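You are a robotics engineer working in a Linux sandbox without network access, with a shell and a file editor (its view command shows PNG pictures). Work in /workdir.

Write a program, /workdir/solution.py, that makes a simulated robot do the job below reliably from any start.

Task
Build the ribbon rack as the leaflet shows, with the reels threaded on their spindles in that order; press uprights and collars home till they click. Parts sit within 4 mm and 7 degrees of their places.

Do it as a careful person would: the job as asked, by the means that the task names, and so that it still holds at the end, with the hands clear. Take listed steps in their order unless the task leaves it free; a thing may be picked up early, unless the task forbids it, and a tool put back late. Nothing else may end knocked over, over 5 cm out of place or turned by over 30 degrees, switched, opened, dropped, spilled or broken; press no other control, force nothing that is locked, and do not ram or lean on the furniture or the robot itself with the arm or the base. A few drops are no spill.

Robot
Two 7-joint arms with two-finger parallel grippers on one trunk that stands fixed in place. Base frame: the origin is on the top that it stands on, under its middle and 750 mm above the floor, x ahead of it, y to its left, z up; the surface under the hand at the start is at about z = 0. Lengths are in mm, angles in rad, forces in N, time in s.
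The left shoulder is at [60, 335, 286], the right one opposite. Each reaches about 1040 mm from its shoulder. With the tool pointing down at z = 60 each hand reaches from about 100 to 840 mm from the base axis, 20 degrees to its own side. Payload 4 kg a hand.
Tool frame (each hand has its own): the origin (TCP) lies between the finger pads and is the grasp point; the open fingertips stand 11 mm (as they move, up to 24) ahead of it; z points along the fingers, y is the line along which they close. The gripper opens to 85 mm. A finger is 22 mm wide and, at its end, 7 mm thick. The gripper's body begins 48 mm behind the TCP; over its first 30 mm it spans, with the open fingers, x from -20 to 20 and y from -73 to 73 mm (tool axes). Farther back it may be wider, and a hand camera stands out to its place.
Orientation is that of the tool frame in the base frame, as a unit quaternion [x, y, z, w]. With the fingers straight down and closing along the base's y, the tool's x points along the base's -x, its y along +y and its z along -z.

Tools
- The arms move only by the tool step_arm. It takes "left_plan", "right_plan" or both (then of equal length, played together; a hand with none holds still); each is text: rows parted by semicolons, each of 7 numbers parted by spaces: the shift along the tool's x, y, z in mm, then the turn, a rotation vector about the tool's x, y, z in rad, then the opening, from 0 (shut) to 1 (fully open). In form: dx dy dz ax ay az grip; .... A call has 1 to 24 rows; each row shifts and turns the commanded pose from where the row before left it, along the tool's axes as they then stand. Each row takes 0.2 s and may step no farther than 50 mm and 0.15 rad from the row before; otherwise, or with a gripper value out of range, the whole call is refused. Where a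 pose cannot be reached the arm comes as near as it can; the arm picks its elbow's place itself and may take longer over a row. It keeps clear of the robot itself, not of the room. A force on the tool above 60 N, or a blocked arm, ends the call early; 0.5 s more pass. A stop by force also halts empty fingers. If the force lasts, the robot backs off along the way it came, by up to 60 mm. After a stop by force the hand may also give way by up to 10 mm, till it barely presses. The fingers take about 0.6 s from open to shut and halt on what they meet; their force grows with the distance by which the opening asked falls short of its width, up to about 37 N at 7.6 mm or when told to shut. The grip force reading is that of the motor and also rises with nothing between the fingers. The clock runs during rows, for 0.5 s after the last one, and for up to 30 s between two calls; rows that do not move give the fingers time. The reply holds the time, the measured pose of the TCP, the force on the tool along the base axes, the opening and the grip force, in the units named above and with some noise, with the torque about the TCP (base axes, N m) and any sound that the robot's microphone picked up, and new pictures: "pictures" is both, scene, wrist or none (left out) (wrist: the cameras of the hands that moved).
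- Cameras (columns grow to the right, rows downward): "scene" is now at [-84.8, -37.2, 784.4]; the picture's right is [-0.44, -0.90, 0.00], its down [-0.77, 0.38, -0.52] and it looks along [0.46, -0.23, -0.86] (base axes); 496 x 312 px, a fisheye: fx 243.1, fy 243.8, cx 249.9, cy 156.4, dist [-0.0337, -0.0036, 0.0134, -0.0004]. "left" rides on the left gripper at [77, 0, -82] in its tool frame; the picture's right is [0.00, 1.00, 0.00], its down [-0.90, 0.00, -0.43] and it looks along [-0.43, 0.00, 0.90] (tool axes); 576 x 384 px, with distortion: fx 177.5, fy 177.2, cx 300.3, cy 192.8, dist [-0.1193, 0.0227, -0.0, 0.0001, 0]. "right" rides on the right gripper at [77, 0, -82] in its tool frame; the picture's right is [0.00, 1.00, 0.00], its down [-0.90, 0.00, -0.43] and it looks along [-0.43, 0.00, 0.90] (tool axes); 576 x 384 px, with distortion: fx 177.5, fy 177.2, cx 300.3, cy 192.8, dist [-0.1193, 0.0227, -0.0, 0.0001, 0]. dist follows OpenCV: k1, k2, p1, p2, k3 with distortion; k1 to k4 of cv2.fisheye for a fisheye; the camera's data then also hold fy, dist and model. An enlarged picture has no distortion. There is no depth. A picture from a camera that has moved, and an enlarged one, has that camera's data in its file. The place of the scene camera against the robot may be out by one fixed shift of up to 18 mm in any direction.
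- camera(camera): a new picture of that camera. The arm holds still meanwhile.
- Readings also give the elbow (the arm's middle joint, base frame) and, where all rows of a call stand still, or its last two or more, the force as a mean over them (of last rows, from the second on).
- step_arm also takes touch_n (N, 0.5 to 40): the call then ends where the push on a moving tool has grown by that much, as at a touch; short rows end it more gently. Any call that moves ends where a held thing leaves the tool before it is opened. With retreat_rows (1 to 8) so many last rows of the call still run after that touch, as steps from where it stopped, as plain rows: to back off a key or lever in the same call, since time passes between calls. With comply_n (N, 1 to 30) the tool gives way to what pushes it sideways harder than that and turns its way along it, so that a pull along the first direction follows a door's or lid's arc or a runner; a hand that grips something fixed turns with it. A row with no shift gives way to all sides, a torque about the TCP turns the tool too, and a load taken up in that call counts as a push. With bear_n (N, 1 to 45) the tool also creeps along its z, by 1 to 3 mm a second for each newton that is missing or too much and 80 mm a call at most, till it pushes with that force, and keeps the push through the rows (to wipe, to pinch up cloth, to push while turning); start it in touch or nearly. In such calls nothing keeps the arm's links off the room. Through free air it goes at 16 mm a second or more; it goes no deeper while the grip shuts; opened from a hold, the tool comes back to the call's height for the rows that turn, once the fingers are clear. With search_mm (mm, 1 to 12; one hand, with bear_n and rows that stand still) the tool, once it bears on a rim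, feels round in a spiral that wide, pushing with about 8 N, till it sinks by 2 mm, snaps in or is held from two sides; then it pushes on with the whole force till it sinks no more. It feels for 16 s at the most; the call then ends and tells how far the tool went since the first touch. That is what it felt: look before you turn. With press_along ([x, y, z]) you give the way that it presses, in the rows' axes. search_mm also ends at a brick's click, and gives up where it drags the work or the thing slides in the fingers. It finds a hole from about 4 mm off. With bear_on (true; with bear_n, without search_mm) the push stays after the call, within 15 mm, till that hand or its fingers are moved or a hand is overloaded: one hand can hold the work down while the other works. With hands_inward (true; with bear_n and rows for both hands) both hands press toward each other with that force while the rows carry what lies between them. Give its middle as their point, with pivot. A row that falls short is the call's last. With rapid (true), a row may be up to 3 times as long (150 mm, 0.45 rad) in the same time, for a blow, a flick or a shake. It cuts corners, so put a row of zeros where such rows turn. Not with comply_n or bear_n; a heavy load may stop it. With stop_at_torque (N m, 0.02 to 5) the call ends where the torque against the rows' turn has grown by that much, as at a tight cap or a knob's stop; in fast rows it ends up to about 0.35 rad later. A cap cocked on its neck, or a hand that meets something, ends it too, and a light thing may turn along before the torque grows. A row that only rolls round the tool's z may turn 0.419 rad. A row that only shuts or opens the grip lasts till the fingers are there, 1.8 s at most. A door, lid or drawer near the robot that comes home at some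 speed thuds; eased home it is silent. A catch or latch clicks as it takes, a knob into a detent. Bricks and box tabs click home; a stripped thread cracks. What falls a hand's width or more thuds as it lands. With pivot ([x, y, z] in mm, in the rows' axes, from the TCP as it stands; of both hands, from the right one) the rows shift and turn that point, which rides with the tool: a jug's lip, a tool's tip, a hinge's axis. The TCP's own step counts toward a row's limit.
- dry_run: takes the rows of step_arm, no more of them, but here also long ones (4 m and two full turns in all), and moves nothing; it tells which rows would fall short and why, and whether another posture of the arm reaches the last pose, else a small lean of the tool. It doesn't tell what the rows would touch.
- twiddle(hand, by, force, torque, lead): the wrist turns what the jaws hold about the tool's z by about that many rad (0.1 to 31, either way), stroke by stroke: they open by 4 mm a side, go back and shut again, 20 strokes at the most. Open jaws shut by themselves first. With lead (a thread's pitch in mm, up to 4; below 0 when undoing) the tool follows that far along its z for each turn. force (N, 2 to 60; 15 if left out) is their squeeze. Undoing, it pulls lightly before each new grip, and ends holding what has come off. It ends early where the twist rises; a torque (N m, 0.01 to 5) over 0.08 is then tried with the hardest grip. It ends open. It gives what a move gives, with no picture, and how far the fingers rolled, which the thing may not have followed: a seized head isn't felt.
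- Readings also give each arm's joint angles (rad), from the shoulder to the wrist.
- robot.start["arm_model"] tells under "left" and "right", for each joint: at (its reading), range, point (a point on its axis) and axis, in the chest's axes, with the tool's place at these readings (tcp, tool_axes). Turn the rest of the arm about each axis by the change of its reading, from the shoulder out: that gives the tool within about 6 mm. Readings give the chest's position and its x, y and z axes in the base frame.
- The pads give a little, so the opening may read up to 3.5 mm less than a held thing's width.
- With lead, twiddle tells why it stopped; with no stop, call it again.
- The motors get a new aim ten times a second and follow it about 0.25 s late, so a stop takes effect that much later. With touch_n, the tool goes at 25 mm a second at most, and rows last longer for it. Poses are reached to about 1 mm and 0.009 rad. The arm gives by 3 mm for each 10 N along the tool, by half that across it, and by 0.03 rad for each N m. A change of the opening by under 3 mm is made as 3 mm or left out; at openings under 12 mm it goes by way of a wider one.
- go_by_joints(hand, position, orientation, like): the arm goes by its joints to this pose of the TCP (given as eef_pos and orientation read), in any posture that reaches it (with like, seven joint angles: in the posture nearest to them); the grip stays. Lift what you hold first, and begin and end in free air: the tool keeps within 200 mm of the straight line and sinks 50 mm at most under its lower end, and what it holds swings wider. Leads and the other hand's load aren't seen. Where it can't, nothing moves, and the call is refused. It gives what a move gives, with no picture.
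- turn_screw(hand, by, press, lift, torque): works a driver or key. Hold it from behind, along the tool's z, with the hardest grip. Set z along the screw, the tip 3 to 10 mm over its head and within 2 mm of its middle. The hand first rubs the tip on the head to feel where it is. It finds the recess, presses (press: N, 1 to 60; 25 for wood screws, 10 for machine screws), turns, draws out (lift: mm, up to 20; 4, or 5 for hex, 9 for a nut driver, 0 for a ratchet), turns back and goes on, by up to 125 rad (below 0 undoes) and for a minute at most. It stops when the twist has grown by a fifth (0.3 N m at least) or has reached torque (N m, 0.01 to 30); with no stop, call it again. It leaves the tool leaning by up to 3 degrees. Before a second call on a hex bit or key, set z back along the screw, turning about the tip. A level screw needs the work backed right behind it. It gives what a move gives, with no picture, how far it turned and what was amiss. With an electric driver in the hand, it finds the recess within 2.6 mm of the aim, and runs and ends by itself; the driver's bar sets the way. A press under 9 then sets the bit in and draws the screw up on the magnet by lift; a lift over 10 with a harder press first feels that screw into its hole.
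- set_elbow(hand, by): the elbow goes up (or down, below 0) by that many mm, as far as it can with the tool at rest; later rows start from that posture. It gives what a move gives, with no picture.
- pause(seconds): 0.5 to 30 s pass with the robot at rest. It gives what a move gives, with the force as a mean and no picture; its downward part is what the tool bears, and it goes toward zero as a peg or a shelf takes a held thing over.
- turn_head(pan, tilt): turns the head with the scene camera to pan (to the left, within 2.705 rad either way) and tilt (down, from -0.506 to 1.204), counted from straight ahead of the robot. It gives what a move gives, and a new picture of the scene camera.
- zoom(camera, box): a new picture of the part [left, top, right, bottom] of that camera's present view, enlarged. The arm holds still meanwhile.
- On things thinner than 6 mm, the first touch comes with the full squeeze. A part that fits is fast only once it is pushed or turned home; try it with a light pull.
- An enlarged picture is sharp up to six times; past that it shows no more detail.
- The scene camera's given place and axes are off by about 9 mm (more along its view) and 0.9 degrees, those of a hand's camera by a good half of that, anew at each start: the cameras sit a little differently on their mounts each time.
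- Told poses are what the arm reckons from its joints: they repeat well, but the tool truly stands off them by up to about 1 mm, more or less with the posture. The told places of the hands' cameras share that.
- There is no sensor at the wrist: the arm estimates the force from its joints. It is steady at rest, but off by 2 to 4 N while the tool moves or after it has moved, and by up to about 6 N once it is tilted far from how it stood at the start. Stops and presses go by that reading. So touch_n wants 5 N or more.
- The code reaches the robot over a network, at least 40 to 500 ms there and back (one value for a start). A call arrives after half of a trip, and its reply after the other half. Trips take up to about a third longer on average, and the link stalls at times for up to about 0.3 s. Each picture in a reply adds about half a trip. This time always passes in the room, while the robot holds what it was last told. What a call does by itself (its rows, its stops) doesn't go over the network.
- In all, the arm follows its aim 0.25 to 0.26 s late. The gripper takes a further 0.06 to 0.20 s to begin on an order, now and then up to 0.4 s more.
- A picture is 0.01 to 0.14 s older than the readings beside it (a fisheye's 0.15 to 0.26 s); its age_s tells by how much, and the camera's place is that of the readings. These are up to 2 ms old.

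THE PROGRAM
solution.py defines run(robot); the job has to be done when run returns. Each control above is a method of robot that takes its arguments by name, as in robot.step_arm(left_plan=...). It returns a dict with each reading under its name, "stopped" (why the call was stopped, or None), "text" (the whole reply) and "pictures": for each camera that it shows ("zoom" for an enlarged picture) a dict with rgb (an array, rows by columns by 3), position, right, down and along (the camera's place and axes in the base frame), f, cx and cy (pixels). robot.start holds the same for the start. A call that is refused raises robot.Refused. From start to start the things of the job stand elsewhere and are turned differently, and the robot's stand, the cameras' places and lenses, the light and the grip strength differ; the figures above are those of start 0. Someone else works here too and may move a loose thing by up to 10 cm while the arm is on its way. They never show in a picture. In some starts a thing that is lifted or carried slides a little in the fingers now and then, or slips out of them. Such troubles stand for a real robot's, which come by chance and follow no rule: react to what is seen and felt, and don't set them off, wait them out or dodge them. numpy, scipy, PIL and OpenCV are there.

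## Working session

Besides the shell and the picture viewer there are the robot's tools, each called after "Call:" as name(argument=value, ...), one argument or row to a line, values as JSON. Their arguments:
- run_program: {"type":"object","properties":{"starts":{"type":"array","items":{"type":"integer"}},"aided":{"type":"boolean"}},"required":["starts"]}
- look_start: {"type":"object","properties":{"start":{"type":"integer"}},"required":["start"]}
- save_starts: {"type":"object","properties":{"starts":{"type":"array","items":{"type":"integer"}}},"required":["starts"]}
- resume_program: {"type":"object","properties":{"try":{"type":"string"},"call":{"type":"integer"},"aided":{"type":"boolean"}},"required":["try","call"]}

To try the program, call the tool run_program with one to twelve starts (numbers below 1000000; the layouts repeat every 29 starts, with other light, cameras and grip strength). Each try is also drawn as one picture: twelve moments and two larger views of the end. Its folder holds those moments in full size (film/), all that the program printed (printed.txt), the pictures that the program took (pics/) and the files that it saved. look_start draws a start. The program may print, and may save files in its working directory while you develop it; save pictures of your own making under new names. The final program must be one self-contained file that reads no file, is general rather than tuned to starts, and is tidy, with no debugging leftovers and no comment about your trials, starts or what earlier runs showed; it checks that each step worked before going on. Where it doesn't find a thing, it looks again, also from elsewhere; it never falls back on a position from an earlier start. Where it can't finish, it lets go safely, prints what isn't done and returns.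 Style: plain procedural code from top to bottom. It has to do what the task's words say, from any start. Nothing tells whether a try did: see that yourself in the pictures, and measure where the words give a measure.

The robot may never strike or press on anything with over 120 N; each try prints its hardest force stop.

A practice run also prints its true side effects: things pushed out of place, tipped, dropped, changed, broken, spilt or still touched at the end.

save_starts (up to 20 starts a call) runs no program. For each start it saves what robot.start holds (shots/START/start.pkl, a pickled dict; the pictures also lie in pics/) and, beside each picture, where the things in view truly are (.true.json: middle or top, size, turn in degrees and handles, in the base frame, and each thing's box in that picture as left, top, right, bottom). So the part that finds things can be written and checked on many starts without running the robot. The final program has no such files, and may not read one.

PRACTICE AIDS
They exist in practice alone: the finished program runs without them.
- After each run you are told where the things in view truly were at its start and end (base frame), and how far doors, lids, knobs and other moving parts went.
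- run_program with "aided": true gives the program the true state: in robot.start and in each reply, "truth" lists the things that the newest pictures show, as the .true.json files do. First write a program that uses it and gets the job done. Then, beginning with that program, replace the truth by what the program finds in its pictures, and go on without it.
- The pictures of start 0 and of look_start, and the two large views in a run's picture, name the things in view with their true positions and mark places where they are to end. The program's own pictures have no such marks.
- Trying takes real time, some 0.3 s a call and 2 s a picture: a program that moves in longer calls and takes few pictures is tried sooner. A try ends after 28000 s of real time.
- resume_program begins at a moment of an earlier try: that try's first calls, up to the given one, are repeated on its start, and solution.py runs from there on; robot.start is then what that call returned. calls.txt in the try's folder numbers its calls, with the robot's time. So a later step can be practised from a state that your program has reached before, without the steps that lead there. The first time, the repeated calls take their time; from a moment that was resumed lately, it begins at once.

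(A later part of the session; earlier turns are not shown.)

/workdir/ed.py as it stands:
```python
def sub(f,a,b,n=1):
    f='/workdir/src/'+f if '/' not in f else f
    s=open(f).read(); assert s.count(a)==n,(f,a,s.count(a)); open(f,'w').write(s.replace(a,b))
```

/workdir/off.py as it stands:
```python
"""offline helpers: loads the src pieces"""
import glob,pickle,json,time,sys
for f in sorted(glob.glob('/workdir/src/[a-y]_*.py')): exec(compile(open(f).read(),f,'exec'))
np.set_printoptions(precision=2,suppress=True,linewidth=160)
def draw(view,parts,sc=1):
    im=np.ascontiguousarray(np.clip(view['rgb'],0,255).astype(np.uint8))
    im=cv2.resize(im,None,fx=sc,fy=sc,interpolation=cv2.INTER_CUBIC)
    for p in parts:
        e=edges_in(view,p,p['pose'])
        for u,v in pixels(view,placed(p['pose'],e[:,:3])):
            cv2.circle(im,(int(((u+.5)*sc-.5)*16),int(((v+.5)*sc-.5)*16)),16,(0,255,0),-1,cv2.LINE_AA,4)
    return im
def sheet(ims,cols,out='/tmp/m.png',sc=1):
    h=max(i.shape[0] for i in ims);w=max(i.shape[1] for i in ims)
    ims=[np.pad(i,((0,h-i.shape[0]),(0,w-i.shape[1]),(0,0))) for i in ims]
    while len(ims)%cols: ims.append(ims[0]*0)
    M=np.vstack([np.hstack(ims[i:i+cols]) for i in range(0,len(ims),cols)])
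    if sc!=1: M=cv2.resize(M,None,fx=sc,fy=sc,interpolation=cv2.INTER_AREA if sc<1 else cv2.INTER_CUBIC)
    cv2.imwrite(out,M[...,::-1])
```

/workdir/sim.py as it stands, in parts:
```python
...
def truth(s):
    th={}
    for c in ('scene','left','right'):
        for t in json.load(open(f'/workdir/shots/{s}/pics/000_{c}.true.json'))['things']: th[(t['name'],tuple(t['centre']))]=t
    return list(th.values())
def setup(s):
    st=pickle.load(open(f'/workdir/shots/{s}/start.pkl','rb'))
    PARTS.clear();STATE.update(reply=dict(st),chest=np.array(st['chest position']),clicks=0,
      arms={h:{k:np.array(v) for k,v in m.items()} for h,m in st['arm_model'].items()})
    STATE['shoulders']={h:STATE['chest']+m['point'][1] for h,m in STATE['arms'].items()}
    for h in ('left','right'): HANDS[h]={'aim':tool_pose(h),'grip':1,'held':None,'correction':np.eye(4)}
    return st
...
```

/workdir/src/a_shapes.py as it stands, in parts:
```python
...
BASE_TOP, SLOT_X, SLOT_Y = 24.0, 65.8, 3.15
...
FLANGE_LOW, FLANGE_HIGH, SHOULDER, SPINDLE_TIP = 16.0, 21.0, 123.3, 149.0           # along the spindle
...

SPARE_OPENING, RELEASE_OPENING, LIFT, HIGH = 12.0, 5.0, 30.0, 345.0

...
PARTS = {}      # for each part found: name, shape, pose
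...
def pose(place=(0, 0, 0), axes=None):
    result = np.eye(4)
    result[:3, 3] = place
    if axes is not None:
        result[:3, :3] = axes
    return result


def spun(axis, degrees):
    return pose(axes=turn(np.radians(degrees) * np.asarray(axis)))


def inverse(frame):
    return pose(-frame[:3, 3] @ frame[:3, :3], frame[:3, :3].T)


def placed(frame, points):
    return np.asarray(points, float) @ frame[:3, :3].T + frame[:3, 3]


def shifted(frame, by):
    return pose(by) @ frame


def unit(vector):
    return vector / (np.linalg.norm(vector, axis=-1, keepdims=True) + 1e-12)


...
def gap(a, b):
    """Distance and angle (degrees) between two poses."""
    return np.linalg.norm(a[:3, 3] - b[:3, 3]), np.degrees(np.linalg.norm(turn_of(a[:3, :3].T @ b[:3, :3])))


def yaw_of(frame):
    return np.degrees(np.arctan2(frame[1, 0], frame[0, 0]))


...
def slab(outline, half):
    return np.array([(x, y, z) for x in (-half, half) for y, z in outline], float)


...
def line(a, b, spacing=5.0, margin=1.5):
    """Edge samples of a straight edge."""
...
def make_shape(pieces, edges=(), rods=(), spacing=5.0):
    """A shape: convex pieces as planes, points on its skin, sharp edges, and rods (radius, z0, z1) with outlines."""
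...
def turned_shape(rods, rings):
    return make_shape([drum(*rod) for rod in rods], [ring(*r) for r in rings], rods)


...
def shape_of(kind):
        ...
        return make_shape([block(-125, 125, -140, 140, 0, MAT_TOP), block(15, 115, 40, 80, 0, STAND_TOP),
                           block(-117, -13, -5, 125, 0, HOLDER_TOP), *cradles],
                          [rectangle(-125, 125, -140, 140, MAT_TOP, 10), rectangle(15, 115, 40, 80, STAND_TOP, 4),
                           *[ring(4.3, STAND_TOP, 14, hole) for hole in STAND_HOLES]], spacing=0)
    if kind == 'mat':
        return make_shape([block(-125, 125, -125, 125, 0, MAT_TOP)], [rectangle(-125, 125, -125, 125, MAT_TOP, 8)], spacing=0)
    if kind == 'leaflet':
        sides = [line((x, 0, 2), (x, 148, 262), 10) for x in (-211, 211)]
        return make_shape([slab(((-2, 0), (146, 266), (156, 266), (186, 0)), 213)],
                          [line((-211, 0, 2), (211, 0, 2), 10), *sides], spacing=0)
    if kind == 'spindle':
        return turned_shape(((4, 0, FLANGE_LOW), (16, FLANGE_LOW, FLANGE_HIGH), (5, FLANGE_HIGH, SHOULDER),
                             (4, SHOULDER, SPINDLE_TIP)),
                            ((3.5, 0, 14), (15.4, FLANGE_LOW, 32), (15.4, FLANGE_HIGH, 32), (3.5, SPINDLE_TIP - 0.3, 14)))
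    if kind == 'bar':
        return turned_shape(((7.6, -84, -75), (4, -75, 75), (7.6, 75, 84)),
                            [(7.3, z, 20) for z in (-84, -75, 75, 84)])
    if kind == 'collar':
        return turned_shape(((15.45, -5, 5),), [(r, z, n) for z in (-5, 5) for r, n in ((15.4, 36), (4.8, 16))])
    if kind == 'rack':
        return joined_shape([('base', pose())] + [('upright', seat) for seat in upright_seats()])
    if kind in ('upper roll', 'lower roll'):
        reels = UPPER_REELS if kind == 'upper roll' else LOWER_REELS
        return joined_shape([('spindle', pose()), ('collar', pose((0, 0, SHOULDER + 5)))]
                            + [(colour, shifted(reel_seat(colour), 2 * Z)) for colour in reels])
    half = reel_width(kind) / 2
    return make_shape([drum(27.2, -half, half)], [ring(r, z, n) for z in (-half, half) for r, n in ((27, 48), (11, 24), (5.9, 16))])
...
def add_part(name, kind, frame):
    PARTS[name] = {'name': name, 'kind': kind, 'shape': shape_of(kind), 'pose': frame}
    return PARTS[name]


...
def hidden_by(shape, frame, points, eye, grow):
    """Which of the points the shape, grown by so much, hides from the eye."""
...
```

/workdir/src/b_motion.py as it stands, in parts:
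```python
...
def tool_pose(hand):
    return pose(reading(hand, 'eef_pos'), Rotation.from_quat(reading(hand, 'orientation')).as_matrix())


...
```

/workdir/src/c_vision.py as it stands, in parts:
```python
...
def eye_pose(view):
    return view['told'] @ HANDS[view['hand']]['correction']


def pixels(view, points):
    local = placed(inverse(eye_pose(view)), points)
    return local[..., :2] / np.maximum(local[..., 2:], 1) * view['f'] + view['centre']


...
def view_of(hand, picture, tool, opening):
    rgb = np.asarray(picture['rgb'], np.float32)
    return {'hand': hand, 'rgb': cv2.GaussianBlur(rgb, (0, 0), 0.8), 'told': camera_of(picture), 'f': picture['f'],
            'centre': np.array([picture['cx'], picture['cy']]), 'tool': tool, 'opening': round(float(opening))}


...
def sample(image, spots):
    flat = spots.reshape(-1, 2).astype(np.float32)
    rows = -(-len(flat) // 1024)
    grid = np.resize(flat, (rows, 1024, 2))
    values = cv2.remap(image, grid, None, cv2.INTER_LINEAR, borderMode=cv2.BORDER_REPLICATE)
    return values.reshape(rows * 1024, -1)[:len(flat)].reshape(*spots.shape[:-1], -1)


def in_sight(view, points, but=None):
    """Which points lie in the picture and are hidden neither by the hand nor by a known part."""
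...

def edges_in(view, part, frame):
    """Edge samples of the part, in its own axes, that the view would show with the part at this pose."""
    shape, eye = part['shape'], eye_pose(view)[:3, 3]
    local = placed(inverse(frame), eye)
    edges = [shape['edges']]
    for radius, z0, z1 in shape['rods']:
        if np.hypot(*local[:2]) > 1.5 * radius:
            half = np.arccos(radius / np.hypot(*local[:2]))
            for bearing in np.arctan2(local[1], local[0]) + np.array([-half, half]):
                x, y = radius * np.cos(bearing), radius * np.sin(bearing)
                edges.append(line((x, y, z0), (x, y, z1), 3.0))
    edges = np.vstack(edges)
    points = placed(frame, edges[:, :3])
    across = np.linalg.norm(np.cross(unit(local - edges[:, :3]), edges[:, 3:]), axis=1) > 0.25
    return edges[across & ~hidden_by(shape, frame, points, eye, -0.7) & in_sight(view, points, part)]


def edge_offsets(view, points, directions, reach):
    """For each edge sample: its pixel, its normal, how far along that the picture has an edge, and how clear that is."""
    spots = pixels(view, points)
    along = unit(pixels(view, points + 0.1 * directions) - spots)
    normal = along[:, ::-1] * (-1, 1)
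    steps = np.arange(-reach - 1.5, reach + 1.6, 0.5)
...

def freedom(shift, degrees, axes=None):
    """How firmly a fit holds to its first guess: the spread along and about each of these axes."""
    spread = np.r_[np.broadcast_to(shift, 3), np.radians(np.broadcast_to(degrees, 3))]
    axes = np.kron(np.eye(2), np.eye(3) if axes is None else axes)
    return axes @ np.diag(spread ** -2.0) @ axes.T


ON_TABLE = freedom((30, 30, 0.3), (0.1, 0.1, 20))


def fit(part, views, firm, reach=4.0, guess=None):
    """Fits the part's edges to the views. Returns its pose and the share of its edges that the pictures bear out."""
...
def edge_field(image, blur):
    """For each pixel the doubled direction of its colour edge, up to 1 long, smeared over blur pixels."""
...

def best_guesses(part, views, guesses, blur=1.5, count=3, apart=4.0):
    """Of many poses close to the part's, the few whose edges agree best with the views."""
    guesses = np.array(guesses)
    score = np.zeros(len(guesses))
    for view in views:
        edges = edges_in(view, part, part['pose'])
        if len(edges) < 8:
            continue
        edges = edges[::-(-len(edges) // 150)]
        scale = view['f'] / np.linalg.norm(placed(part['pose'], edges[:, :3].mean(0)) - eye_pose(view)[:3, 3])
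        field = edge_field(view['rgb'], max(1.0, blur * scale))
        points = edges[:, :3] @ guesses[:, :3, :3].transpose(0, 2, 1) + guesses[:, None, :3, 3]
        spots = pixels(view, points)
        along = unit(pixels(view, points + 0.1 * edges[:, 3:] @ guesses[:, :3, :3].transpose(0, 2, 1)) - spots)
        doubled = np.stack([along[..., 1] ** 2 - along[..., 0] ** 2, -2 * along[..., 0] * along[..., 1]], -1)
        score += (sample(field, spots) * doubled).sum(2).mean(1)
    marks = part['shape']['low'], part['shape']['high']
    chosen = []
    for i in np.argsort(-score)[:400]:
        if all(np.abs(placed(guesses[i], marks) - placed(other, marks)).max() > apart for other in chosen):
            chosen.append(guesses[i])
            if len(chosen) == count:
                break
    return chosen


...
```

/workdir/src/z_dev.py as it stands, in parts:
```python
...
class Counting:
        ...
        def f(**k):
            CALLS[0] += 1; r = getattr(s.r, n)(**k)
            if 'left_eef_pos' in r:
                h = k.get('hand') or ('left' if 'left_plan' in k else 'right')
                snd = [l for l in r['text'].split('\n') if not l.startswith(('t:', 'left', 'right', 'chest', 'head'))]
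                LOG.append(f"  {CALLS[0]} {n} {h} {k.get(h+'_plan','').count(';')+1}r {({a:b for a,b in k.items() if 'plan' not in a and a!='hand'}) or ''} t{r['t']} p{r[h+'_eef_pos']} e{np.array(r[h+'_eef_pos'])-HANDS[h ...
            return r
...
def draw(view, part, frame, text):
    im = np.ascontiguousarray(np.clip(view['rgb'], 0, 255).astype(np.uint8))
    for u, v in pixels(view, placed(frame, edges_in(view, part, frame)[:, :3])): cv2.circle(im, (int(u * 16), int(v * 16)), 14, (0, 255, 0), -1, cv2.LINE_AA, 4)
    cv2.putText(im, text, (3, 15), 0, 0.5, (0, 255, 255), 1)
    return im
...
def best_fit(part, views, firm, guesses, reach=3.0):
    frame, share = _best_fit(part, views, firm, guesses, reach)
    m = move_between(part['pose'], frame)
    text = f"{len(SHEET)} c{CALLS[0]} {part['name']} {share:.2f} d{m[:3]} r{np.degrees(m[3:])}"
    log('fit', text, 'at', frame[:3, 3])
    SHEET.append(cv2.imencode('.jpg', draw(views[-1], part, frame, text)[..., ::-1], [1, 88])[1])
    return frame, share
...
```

View /tmp/m.png

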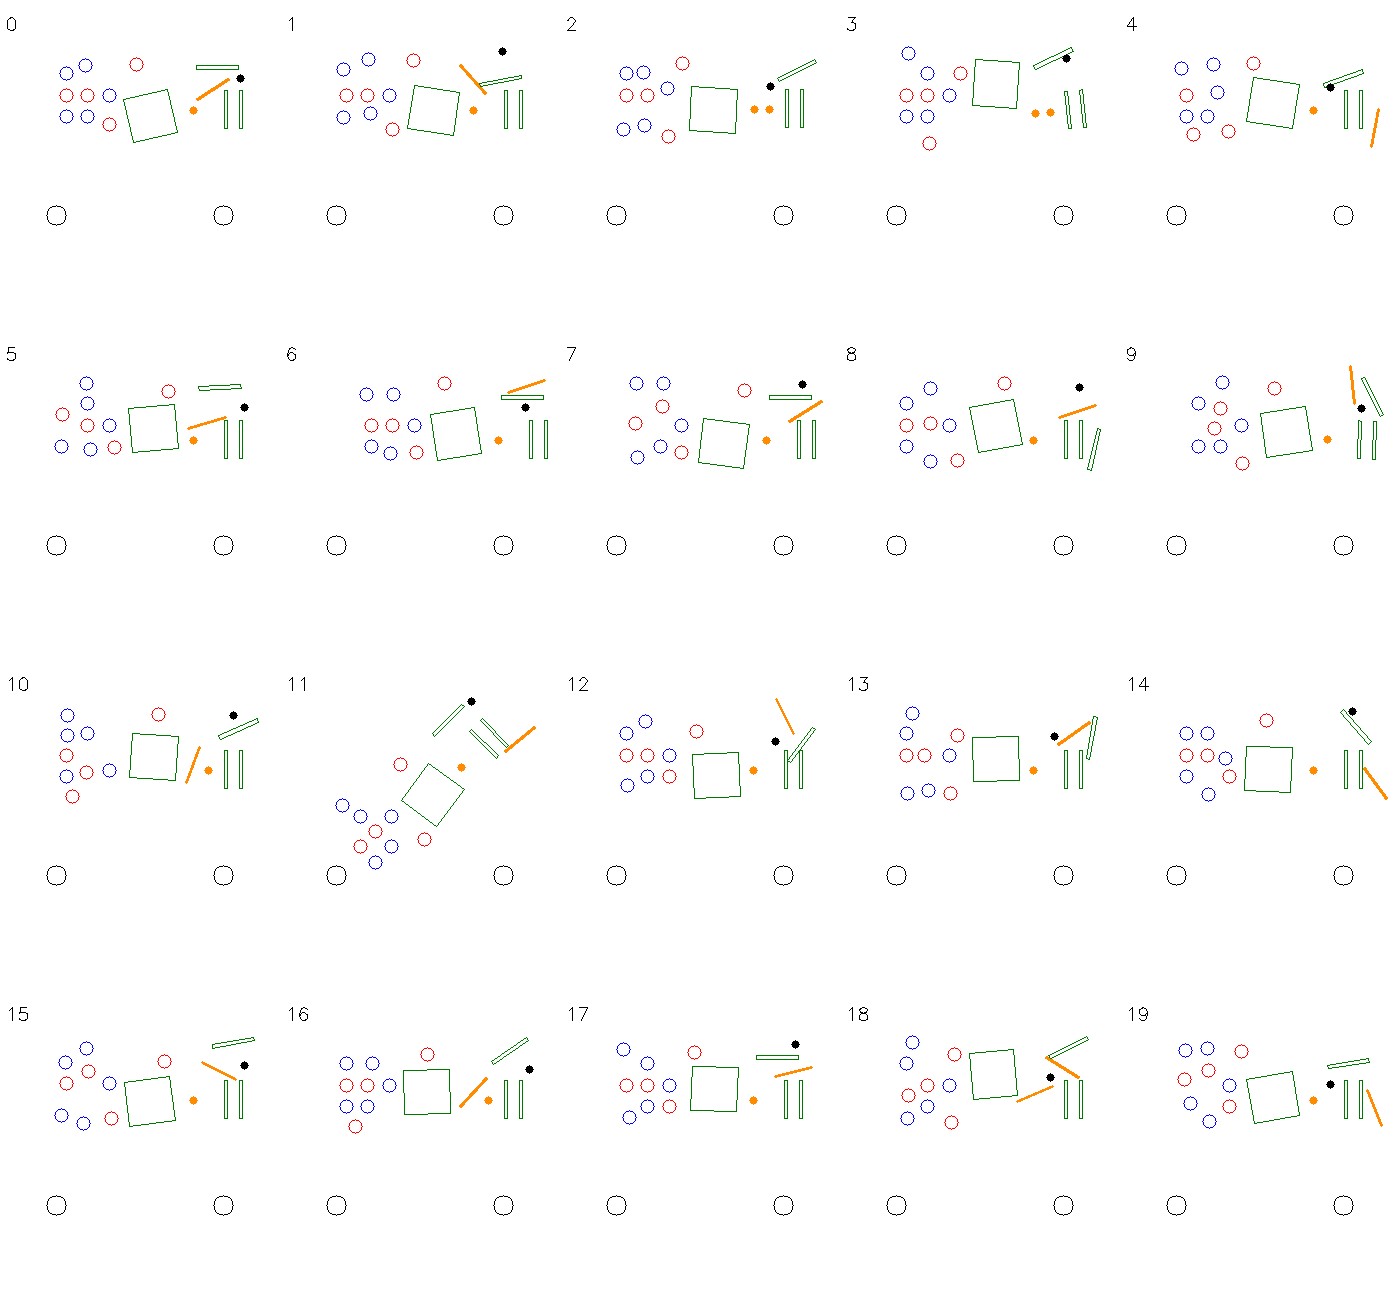

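```bash
cd /workdir && python3 - <<'E'
from ed import sub
sub('a_shapes.py',"turned_shape(((15.45, -5, 5),), [(r, z, n) for z in (-5, 5) for r, n in ((15.4, 36), (4.8, 16))])","turned_shape(((15.85, -5, 5),), [(r, z, n) for z in (-5, 5) for r, n in ((15.8, 36), (4.9, 16))])")
sub('a_shapes.py',"((3.5, 0, 14), (15.4, FLANGE_LOW, 32), (15.4, FLANGE_HIGH, 32), (3.5, SPINDLE_TIP - 0.3, 14)))",
 "((3.5, 0, 14), (15.4, FLANGE_LOW, 32), (15.4, FLANGE_HIGH, 32),\n                             (4, SPINDLE_TIP - 0.7, 18), (3.3, SPINDLE_TIP, 14)))")
# edges split
sub('c_vision.py','''def edges_in(view, part, frame):
    """Edge samples of the part, in its own axes, that the view would show with the part at this pose."""
    shape, eye = part['shape'], eye_pose(view)[:3, 3]
    local = placed(inverse(frame), eye)
''','''def edges_from(eye, shape, frame):
    """Edge samples of the shape, in its own axes, that face the eye."""
    local = placed(inverse(frame), eye)
''')
sub('c_vision.py','''    points = placed(frame, edges[:, :3])
    across = np.linalg.norm(np.cross(unit(local - edges[:, :3]), edges[:, 3:]), axis=1) > 0.25
    return edges[across & ~hidden_by(shape, frame, points, eye, -0.7) & in_sight(view, points, part)]
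''','''    across = np.linalg.norm(np.cross(unit(local - edges[:, :3]), edges[:, 3:]), axis=1) > 0.25
    return edges[across & ~hidden_by(shape, frame, placed(frame, edges[:, :3]), eye, -0.7)]


def edges_in(view, part, frame):
    """Edge samples of the part, in its own axes, that the view would show with the part at this pose."""
    edges = edges_from(eye_pose(view)[:3, 3], part['shape'], frame)
    return edges[in_sight(view, placed(frame, edges[:, :3]), part)]
''')
sub('c_vision.py','''def freedom(shift, degrees, axes=None):
    """How firmly a fit holds to its first guess: the spread along and about each of these axes."""
    spread = np.r_[np.broadcast_to(shift, 3), np.radians(np.broadcast_to(degrees, 3))]
    axes = np.kron(np.eye(2), np.eye(3) if axes is None else axes)
    return axes @ np.diag(spread ** -2.0) @ axes.T
''','''def freedom(shift, degrees, axes=np.eye(3), pivot=(0, 0, 0)):
    """How firmly a fit holds to its first guess: the spread along and about these axes, at a pivot off the origin."""
    spread = np.r_[np.broadcast_to(shift, 3), np.radians(np.broadcast_to(degrees, 3))]
    lever = np.eye(6)
    lever[:3, 3:] = np.cross(np.eye(3), pivot).T
    scaled = np.kron(np.eye(2), axes.T) @ lever / spread[:, None]
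    return scaled.T @ scaled
''')
sub('c_vision.py','''

ON_TABLE = freedom((30, 30, 0.3), (0.1, 0.1, 20))
''','')
E
cat > src/d_survey.py <<'E'
# ---------------------------------------------------------------- finding things

def on_plane(view, spots, height):
    """Where the rays through these pixels meet the level plane at this height."""
    eye = eye_pose(view)
    rays = np.c_[(np.reshape(spots, (-1, 2)) - view['centre']) / view['f'], np.ones(np.size(spots) // 2)] @ eye[:3, :3].T
    return eye[:3, 3] + rays * (height - eye[2, 3]) / np.minimum(rays[:, 2:], -0.2)


def matches(view, shape, turns, height, scale, count, apart):
    """The best matches of the shape's outline from above, turned in each of these ways, at this height in the view."""
    rows, columns = view['rgb'].shape[:2]
    corners = on_plane(view, [(0, 0), (columns, 0), (0, rows), (columns, rows)], height)[:, :2]
    low, high = np.maximum(corners.min(0), WORK_AREA[0]), np.minimum(corners.max(0), WORK_AREA[1])
    grid = np.stack(np.meshgrid(np.arange(low[0], high[0], scale), np.arange(low[1], high[1], scale), height), -1)[:, :, 0]
    few = grid[::4, ::4]
    seen = in_sight(view, few.reshape(-1, 3)).reshape(few.shape[:2]).astype(np.float32)
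    field = edge_field(sample(view['rgb'], pixels(view, grid)), 1.0) * cv2.resize(seen, grid.shape[1::-1])[..., None]
    best, best_turn = np.full(grid.shape[:2], -1.0, np.float32), np.zeros(grid.shape[:2], int)
    for i, frame in enumerate(turns):
        edges = edges_from(1e4 * Z, shape, frame)
        spots = np.round(placed(frame, edges[:, :3])[:, :2] / scale).astype(int)
        along = unit(edges[:, 3:] @ frame[:2, :3].T)
        half = np.abs(spots).max(0)
        kernel = np.zeros((*(2 * half[::-1] + 1), 2), np.float32)
        np.add.at(kernel, tuple((spots + half).T[::-1]), across_doubled(along) / len(edges))
        score = sum(cv2.filter2D(field[..., k], -1, kernel[..., k], borderType=cv2.BORDER_CONSTANT) for k in (0, 1))
        best_turn[score > best] = i
        best = np.maximum(best, score)
    size = 2 * int(apart / scale) + 1
    peaks = np.argwhere(best >= cv2.dilate(best, np.ones((size, size))))
    peaks = peaks[np.argsort(-best[tuple(peaks.T)])[:count]]
    return [(float(best[r, c]), shifted(turns[best_turn[r, c]], grid[r, c] * (1, 1, 0))) for r, c in peaks]


def trial_part(kind, frame):
    return {'name': kind, 'kind': kind, 'shape': shape_of(kind), 'pose': frame}


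def find_flat(kind, views, height, yaws, spins):
    """Adds the best match for a large flat thing on the table. Returns whether there is one."""
    found = []
    for view in views:
        for _, frame in matches(view, shape_of(kind), [spun(Z, yaw) for yaw in yaws], height, 3.0, 3, 30):
            for spin in spins:
                part = trial_part(kind, frame @ spun(Z, spin))
                part['pose'], share = fit(part, [view], freedom((20, 20, 8), (1, 1, 5)), 6.0)
                seen = len(edges_in(view, part, part['pose'])) / len(part['shape']['edges'])
                found.append((share * seen ** 0.3, share, seen, view, part['pose']))
    merit, share, seen, view, frame = max(found, key=lambda each: each[0])
    if merit < 0.5:
        return None
    add_part(kind, kind, pose(frame[:3, 3] * (1, 1, 0)) @ spun(Z, yaw_of(frame)))
    return view, merit, sorted([round(f[0], 2) for f in found])[::-1][:6]
E
python3 - <<'E'
from ed import sub
sub('c_vision.py',"""        doubled = np.stack([along[..., 1] ** 2 - along[..., 0] ** 2, -2 * along[..., 0] * along[..., 1]], -1)
        score += (sample(field, spots) * doubled).sum(2).mean(1)""","""        score += (sample(field, spots) * across_doubled(along)).sum(2).mean(1)""")
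sub('c_vision.py',"""def best_guesses(""",'''def across_doubled(along):
    """What the edge field holds on edges that run along these directions."""
    return np.stack([along[..., 1] ** 2 - along[..., 0] ** 2, -2 * along[..., 0] * along[..., 1]], -1)


def best_guesses(''')
sub('a_shapes.py',"""SPARE_OPENING, RELEASE""","""WORK_AREA = np.array(((20.0, -680.0), (820.0, 680.0)))
SPARE_OPENING, RELEASE""")
E
cat > t8.py <<'E'
exec(open('/workdir/sim.py').read().split("if __name__")[0])
def wide(st,h):
    p=st['pictures'][h];K=np.array([[p['f'],0,p['cx']],[0,p['fy'],p['cy']],[0,0,1]]);K2=np.array([[200,0,400],[0,200,280],[0,0,1.]])
    m=cv2.initUndistortRectifyMap(K,np.array(p['dist']),None,K2,(800,420),cv2.CV_32FC1)
    q=dict(p,rgb=cv2.remap(p['rgb'],*m,cv2.INTER_CUBIC,borderMode=cv2.BORDER_REPLICATE),f=200,cx=400,cy=280)
    return view_of(h,q,tool_pose(h),85)
if __name__=='__main__':
  ims=[]
  for s in map(int,sys.argv[1:]):
    st=setup(s);T=truth(s);get=lambda n:[t for t in T if n in t['name']]
    V=[wide(st,h) for h in ('left','right')]
    b=get('base')[0];u=get('upright');R=spun(Z,u[0]['yaw']);c=np.mean([t['centre'] for t in u],0);tr=pose((*c[:2],0))@R@pose((65,-57,0))
    t=time.time();out=[]
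    for kind,h,yaws,spins,tp in (('base',24,range(0,180,3),(0,180),pose((*b['centre'][:2],0))@spun(Z,b['yaw'])),('tray',8,range(0,180,2),(0,180),tr),('mat',8,range(0,90,2),(0,),None)):
        r=find_flat(kind,V,h,yaws,spins)
        out.append((kind,None) if r is None else (kind,r[0]['hand'][0],r[2],np.round(gap(tp,PARTS[kind]['pose'])).tolist() if tp is not None else (PARTS[kind]['pose'][:2,3].round().tolist(),round(yaw_of(PARTS[kind]['pose'])))))
    print(s,*out,round(time.time()-t,1))
E
python3 t8.py 0 1 2 3 4 5 6 7 8 9 10 11 12 13 | sed 's/\.0\b//g'
```

```text
0 ('base', 'l', [0.98, 0.94, 0.83, 0.79, 0.69, 0.67], [2, 0]) ('tray', 'r', [0.89, 0.85, 0.58, 0.55, 0.53, 0.48], [4, 0]) ('mat', 'l', [0.84, 0.79, 0.79, 0.64, 0.62, 0.55], ([539, 211], 0)) 3.8
1 ('base', 'l', [0.97, 0.95, 0.87, 0.79, 0.51, 0.48], [4, 1]) ('tray', 'r', [0.86, 0.73, 0.52, 0.51, 0.51, 0.47], [8, 1]) ('mat', 'r', [0.84, 0.81, 0.7, 0.63, 0.6, 0.46], ([538, 209], -1)) 4
2 ('base', 'l', [0.98, 0.95, 0.83, 0.79, 0.46, 0.42], [7, 0]) ('tray', 'l', [0.79, 0.74, 0.58, 0.5, 0.45, 0.39], [8, 0]) ('mat', 'l', [0.9, 0.72, 0.71, 0.65, 0.59, 0.42], ([532, 215], 0)) 4
3 ('base', 'r', [0.92, 0.89, 0.83, 0.76, 0.52, 0.42], [12, 0]) ('tray', 'r', [0.8, 0.75, 0.46, 0.42, 0.41, 0.4], [13, 0]) ('mat', 'r', [0.88, 0.87, 0.57, 0.57, 0.56, 0.44], ([540, 199], 0)) 3.6
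4 ('base', 'r', [0.96, 0.93, 0.81, 0.76, 0.53, 0.52], [5, 0]) ('tray', 'r', [0.92, 0.84, 0.55, 0.49, 0.38, 0.34], [5, 0]) ('mat', 'l', [0.83, 0.7, 0.67, 0.62, 0.56, 0.53], ([544, 205], 0)) 3.4
5 ('base', 'r', [0.92, 0.86, 0.79, 0.72, 0.47, 0.43], [6, 0]) ('tray', 'r', [0.71, 0.45, 0.42, 0.42, 0.41, 0.39], [5, 0]) ('mat', 'l', [0.78, 0.71, 0.49, 0.47, 0.45, 0.41], ([538, 213], -1)) 3.2
6 ('base', 'l', [1, 0.98, 0.87, 0.85, 0.65, 0.53], [1, 0]) ('tray', 'r', [0.89, 0.78, 0.56, 0.54, 0.51, 0.51], [7, 0]) ('mat', 'l', [0.85, 0.84, 0.76, 0.68, 0.54, 0.46], ([536, 110], 1)) 3.3
7 ('base', 'r', [0.96, 0.91, 0.82, 0.77, 0.65, 0.63], [9, 0]) ('tray', 'r', [0.92, 0.89, 0.6, 0.55, 0.52, 0.43], [8, 0]) ('mat', 'l', [0.84, 0.76, 0.74, 0.73, 0.56, 0.43], ([526, -355], 0)) 3.2
8 ('base', 'l', [0.96, 0.94, 0.91, 0.87, 0.44, 0.44], [3, 0]) ('tray', 'r', [0.88, 0.77, 0.6, 0.54, 0.47, 0.47], [2, 1]) ('mat', 'l', [0.84, 0.77, 0.67, 0.61, 0.57, 0.56], ([535, 213], 0)) 3.3
9 ('base', 'r', [0.99, 0.98, 0.84, 0.84, 0.57, 0.51], [2, 0]) ('tray', 'r', [0.87, 0.84, 0.69, 0.57, 0.49, 0.31], [0, 0]) ('mat', 'l', [0.82, 0.81, 0.59, 0.57, 0.56, 0.43], ([532, 160], 0)) 3.2
10 ('base', 'l', [0.92, 0.84, 0.84, 0.78, 0.59, 0.51], [2, 0]) ('tray', 'r', [0.9, 0.8, 0.59, 0.53, 0.52, 0.48], [8, 0]) ('mat', 'l', [0.96, 0.78, 0.75, 0.7, 0.55, 0.54], ([538, 210], 0)) 3.2
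11 ('base', 'r', [1, 0.9, 0.85, 0.73, 0.52, 0.5], [3, 0]) ('tray', 'r', [0.93, 0.83, 0.58, 0.53, 0.46, 0.41], [4, 0]) ('mat', 'r', [0.73, 0.73, 0.7, 0.61, 0.54, 0.47], ([620, -179], 44)) 3.1
12 ('base', 'l', [0.98, 0.91, 0.84, 0.76, 0.57, 0.49], [5, 0]) ('tray', 'r', [0.86, 0.83, 0.52, 0.45, 0.4, 0.39], [4, 0]) ('mat', 'l', [0.87, 0.87, 0.64, 0.61, 0.54, 0.44], ([535, 206], 0)) 3.2
13 ('base', 'r', [0.97, 0.91, 0.88, 0.73, 0.61, 0.55], [1, 0]) ('tray', 'r', [0.89, 0.8, 0.5, 0.45, 0.43, 0.4], [4, 1]) ('mat', 'l', [0.86, 0.79, 0.69, 0.65, 0.63, 0.53], ([538, 208], 0)) 3.1
```

```bash
cd /workdir && python3 - <<'E'
s=open('src/d_survey.py').read()
s=s[:s.index('def find_flat')]+'''def colour_at(view, points):
    """The middle colour of those points that the view shows; None where it shows too few."""
    seen = in_sight(view, points)
    return np.median(sample(view['rgb'], pixels(view, points[seen])), axis=0) if seen.mean() > 0.3 else None


def find_flat(kind, views, height, yaws, spins=(0,)):
    """Adds the best match for a large flat thing that lies apart from the known ones. Returns the view that shows it."""
    found = [(0.55, None, None)]
    for view in views:
        for _, frame in matches(view, shape_of(kind), [spun(Z, yaw) for yaw in yaws], height, 3.0, 4, 30):
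            for spin in spins if all(gap(frame, part['pose'])[0] > 150 for part in PARTS.values()) else ():
                part = trial_part(kind, frame @ spun(Z, spin))
                part['pose'], share = fit(part, [view], freedom((20, 20, 8), (1, 1, 5)), 6.0)
                seen = len(edges_in(view, part, part['pose'])) / len(part['shape']['edges'])
                found.append((share * seen ** 0.3, view, part['pose']))
    _, view, frame = max(found, key=lambda each: each[0])
    if view is not None:
        if kind == 'base':
            strips = [placed(frame, line((-70, y, BASE_TOP + 1), (70, y, BASE_TOP + 1))[:, :3]) for y in (-82, 82)]
            front, back = (np.median(sample(view['rgb'], pixels(view, strip)), axis=0) for strip in strips)
            frame = frame if front[1] / front[0] > back[1] / back[0] else frame @ spun(Z, 180)
        add_part(kind, kind, pose(frame[:3, 3] * (1, 1, 0)) @ spun(Z, yaw_of(frame)))
    return view


def find_leaflet(views):
    """The leaflet stands behind tray and mat. Where it isn't made out, that whole stretch is kept clear of."""
    behind = pose((PARTS['tray']['pose'][:3, 3] + PARTS['mat']['pose'][:3, 3]) / 2, PARTS['mat']['pose'][:3, :3])
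    behind = min((behind @ spun(Z, yaw) for yaw in range(0, 360, 90)), key=lambda frame: gap(frame, PARTS['tray']['pose'])[1])
    part = trial_part('leaflet', behind @ pose((0, 220, 0)))
    guesses = [behind @ pose((x, y, 0)) @ spun(Z, yaw)
               for x in range(-120, 121, 6) for y in range(150, 330, 4) for yaw in range(-6, 7, 2)]
    frame, share = best_fit(part, views, freedom((20, 20, 5), (1, 1, 3)), best_guesses(part, views, guesses, 4.0, 5, 12), 8.0)
    print('leaf', round(share, 2), (inverse(behind) @ frame)[:3, 3].round(), round(yaw_of(inverse(behind) @ frame), 1))
    add_part('leaflet', 'leaflet', frame)
'''
open('src/d_survey.py','w').write(s)
s=open('t8.py').read()
s=s.replace("(kind,r[0]['hand'][0],r[2],","(kind,r['hand'][0],").replace("    print(s,*out","    find_leaflet(V); ims+=[draw(v,[PARTS['leaflet']])[:300] for v in V]\n    print(s,*out")+"  sheet(ims,4,sc=0.45)\n"
open('t8.py','w').write(s)
E
python3 t8.py 0 1 2 3 4 5 6 7 8 9 10 11 12 13 14 15 16 17 18 19 | sed 's/\.0\b//g' | paste - -
```

```text
leaf 0 [-120.  150.    0.] -6	0 ('base', 'l', [2, 0]) ('tray', 'r', [4, 0]) ('mat', 'l', ([539, 211], 0)) 3.6
leaf 0 [-120.  150.    0.] -6	1 ('base', 'l', [4, 1]) ('tray', 'r', [8, 1]) ('mat', 'r', ([538, 209], -1)) 3.5
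leaf 0 [-120.  150.    0.] -6	2 ('base', 'l', [7, 0]) ('tray', 'l', [8, 0]) ('mat', 'l', ([532, 215], 0)) 3.5
leaf 0 [-120.  150.    0.] -6	3 ('base', 'r', [12, 0]) ('tray', 'r', [13, 0]) ('mat', 'r', ([540, 199], 0)) 3.5
leaf 0 [-120.  150.    0.] -6	4 ('base', 'r', [5, 0]) ('tray', 'r', [5, 0]) ('mat', 'l', ([544, 205], 0)) 3.5
leaf 0 [-120.  150.    0.] -6	5 ('base', 'r', [6, 0]) ('tray', 'r', [5, 0]) ('mat', 'l', ([538, 213], -1)) 3.3
leaf 0 [-120.  150.    0.] -6	6 ('base', 'l', [1, 0]) ('tray', 'r', [7, 0]) ('mat', 'l', ([536, 110], 1)) 3.4
leaf 0 [-120.  150.    0.] -6	7 ('base', 'r', [9, 0]) ('tray', 'r', [8, 0]) ('mat', 'l', ([540, 156], 0)) 3.4
leaf 0 [-120.  150.    0.] -6	8 ('base', 'l', [3, 0]) ('tray', 'r', [2, 1]) ('mat', 'l', ([535, 213], 0)) 3.4
leaf 0 [-120.  150.    0.] -6	9 ('base', 'r', [2, 0]) ('tray', 'r', [0, 0]) ('mat', 'l', ([532, 160], 0)) 3.3
leaf 0 [-120.  150.    0.] -6	10 ('base', 'l', [2, 0]) ('tray', 'r', [8, 0]) ('mat', 'l', ([538, 210], 0)) 3.2
leaf 0 [-120.  150.    0.] -6	11 ('base', 'r', [3, 0]) ('tray', 'r', [4, 0]) ('mat', 'r', ([241, 187], 45)) 3.1
leaf 0 [-120.  150.    0.] -6	12 ('base', 'l', [5, 0]) ('tray', 'r', [4, 0]) ('mat', 'l', ([535, 206], 0)) 3.3
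leaf 0 [-120.  150.    0.] -6	13 ('base', 'r', [1, 0]) ('tray', 'r', [4, 1]) ('mat', 'l', ([538, 208], 0)) 3.2
leaf 0 [-120.  150.    0.] -6	14 ('base', 'r', [6, 1]) ('tray', 'r', [5, 0]) ('mat', 'l', ([533, 210], 0)) 3.3Traceback (most recent call last):
  File "/workdir/t8.py", line 17, in <module>
    find_leaflet(V); ims+=[draw(v,[PARTS['leaflet']])[:300] for v in V]
    ~~~~~~~~~~~~^^^
  File "/workdir/src/d_survey.py", line 68, in find_leaflet
    behind = pose((PARTS['tray']['pose'][:3, 3] + PARTS['mat']['pose'][:3, 3]) / 2, PARTS['mat']['pose'][:3, :3])
                                                  ~~~~~^^^^^^^
KeyError: 'mat'
```

View /tmp/m.png

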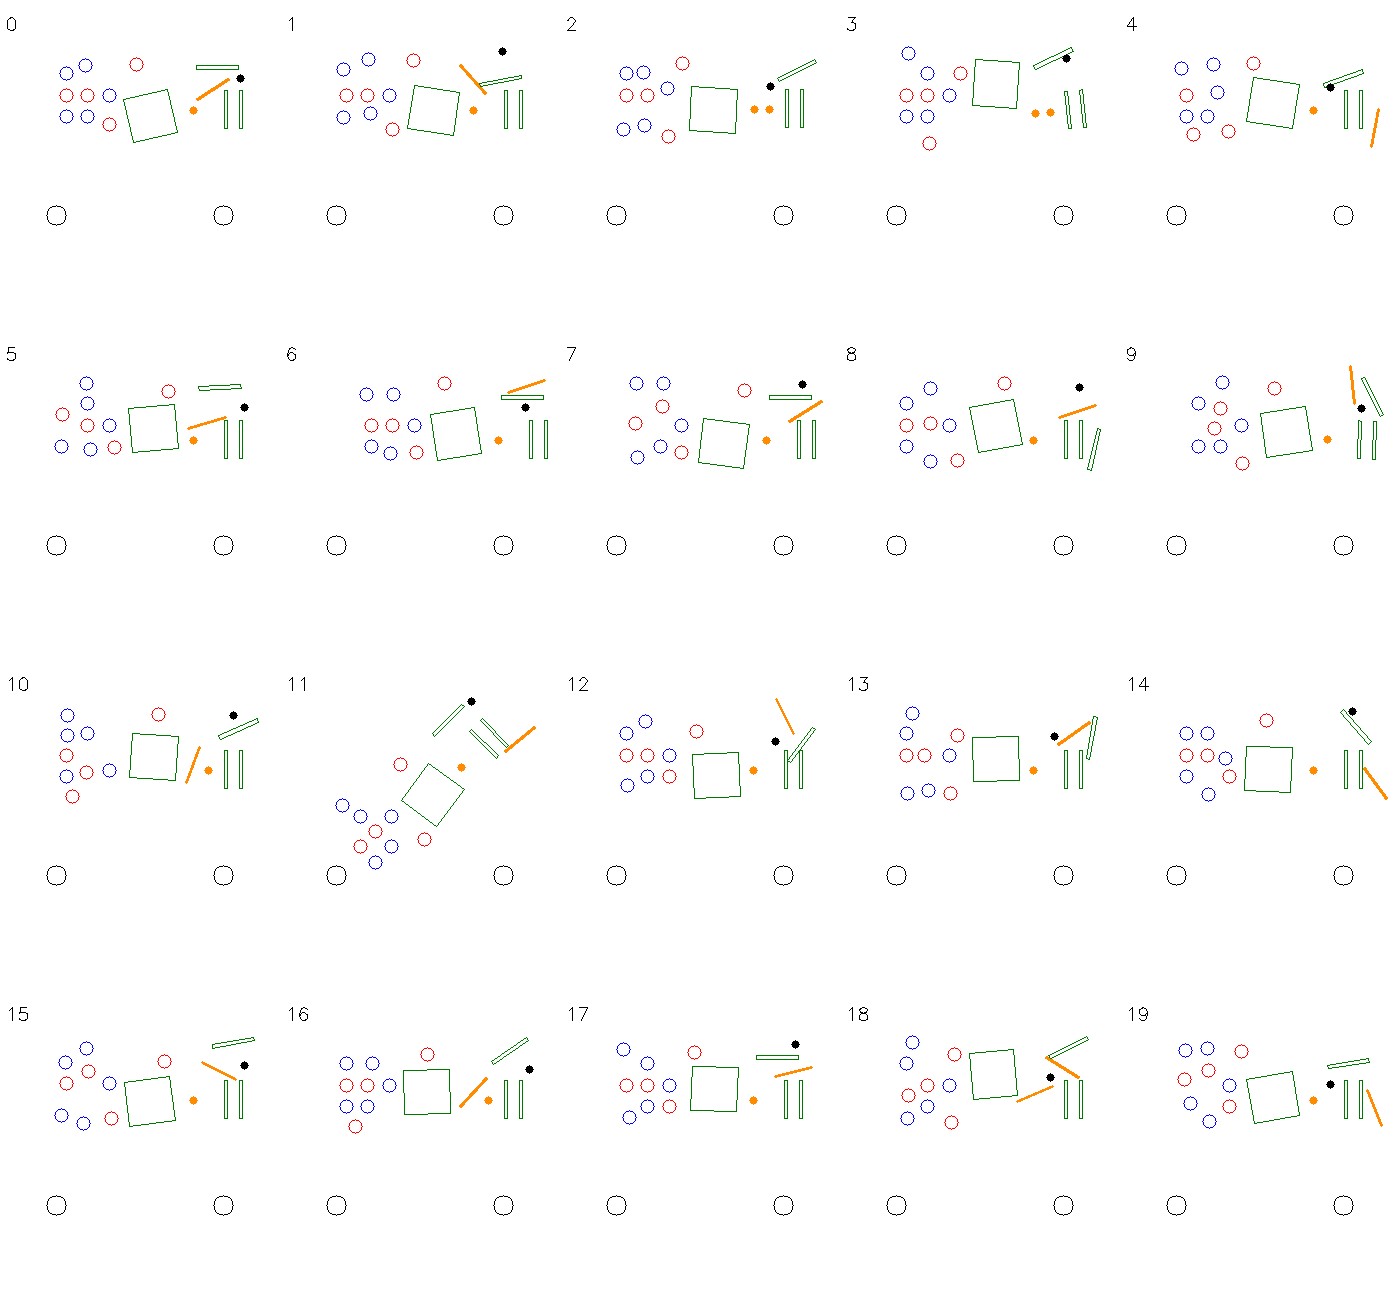

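```bash
cd /workdir && python3 - <<'E'
from ed import sub
sub('a_shapes.py',"""        return make_shape([slab(((-2, 0), (146, 266), (156, 266), (186, 0)), 213)],""","""        return make_shape([slab(((-1, 0), (148, 262), (156, 262), (186, 0)), 211)],""")
sub('./t8.py',"    find_leaflet(V); ims+=","    if 'mat' not in PARTS: add_part('mat','mat',PARTS['tray']['pose']@pose((520,0,0)))\n    find_leaflet(V); ims+=")
sub('./t8.py',"""print(s,*out,round(time.time()-t,1))""","""print(s,[o for o in out if o[1] is None])""")
sub('./t8.py',"""[:300] for v in V]""","""[:300] for v in V if s in (0,3,6,11,12,13,15,18)]""")
sub('./t8.py',"sheet(ims,4,sc=0.45)","sheet(ims,2,sc=0.6)")
E
python3 t8.py 0 1 2 3 4 5 6 7 8 9 10 11 12 13 14 15 16 17 18 19 | sed 's/\.0\b//g' | paste - -
```

```text
leaf 0.77 [-27. 223.  -2.] -3.6	0 []
leaf 0.7 [ 31. 209.   6.] -3.6	1 []
leaf 0.71 [ -5. 222.   2.] 2.1	2 []
leaf 0.84 [-23. 206.   4.] -3.9	3 []
leaf 0.78 [ -5. 207.   3.] -0	4 []
leaf 0.58 [ 42. 226.  -1.] 6.6	5 []
leaf 0.19 [-97. 149.   0.] 1.8	6 []
leaf 0.6 [ 78. 213.  -4.] -4.1	7 []
leaf 0.69 [-22. 218.   1.] 0.6	8 []
leaf 0.64 [ 13. 218.   4.] -5.7	9 []
leaf 0.45 [ -1. 234.  -0.] -6.2	10 []
leaf 0.95 [ -8. 213.   0.] -0.2	11 []
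leaf 0.72 [ 94. 222.  -1.] 2.6	12 []
leaf 0.75 [-17. 213.   2.] 0.2	13 []
leaf 0.76 [-24. 217.  -1.] -4	14 []
leaf 0.62 [ 14. 207.   0.] 6.6	15 [('mat', None)]
leaf 0.66 [  9. 214.   1.] -6	16 []
leaf 0.39 [ 49. 226.   0.] -5.7	17 []
leaf 0.75 [ -7. 211.   5.] 1.9	18 []
leaf 0.6 [-31. 218.   1.] -6.5	19 []
```

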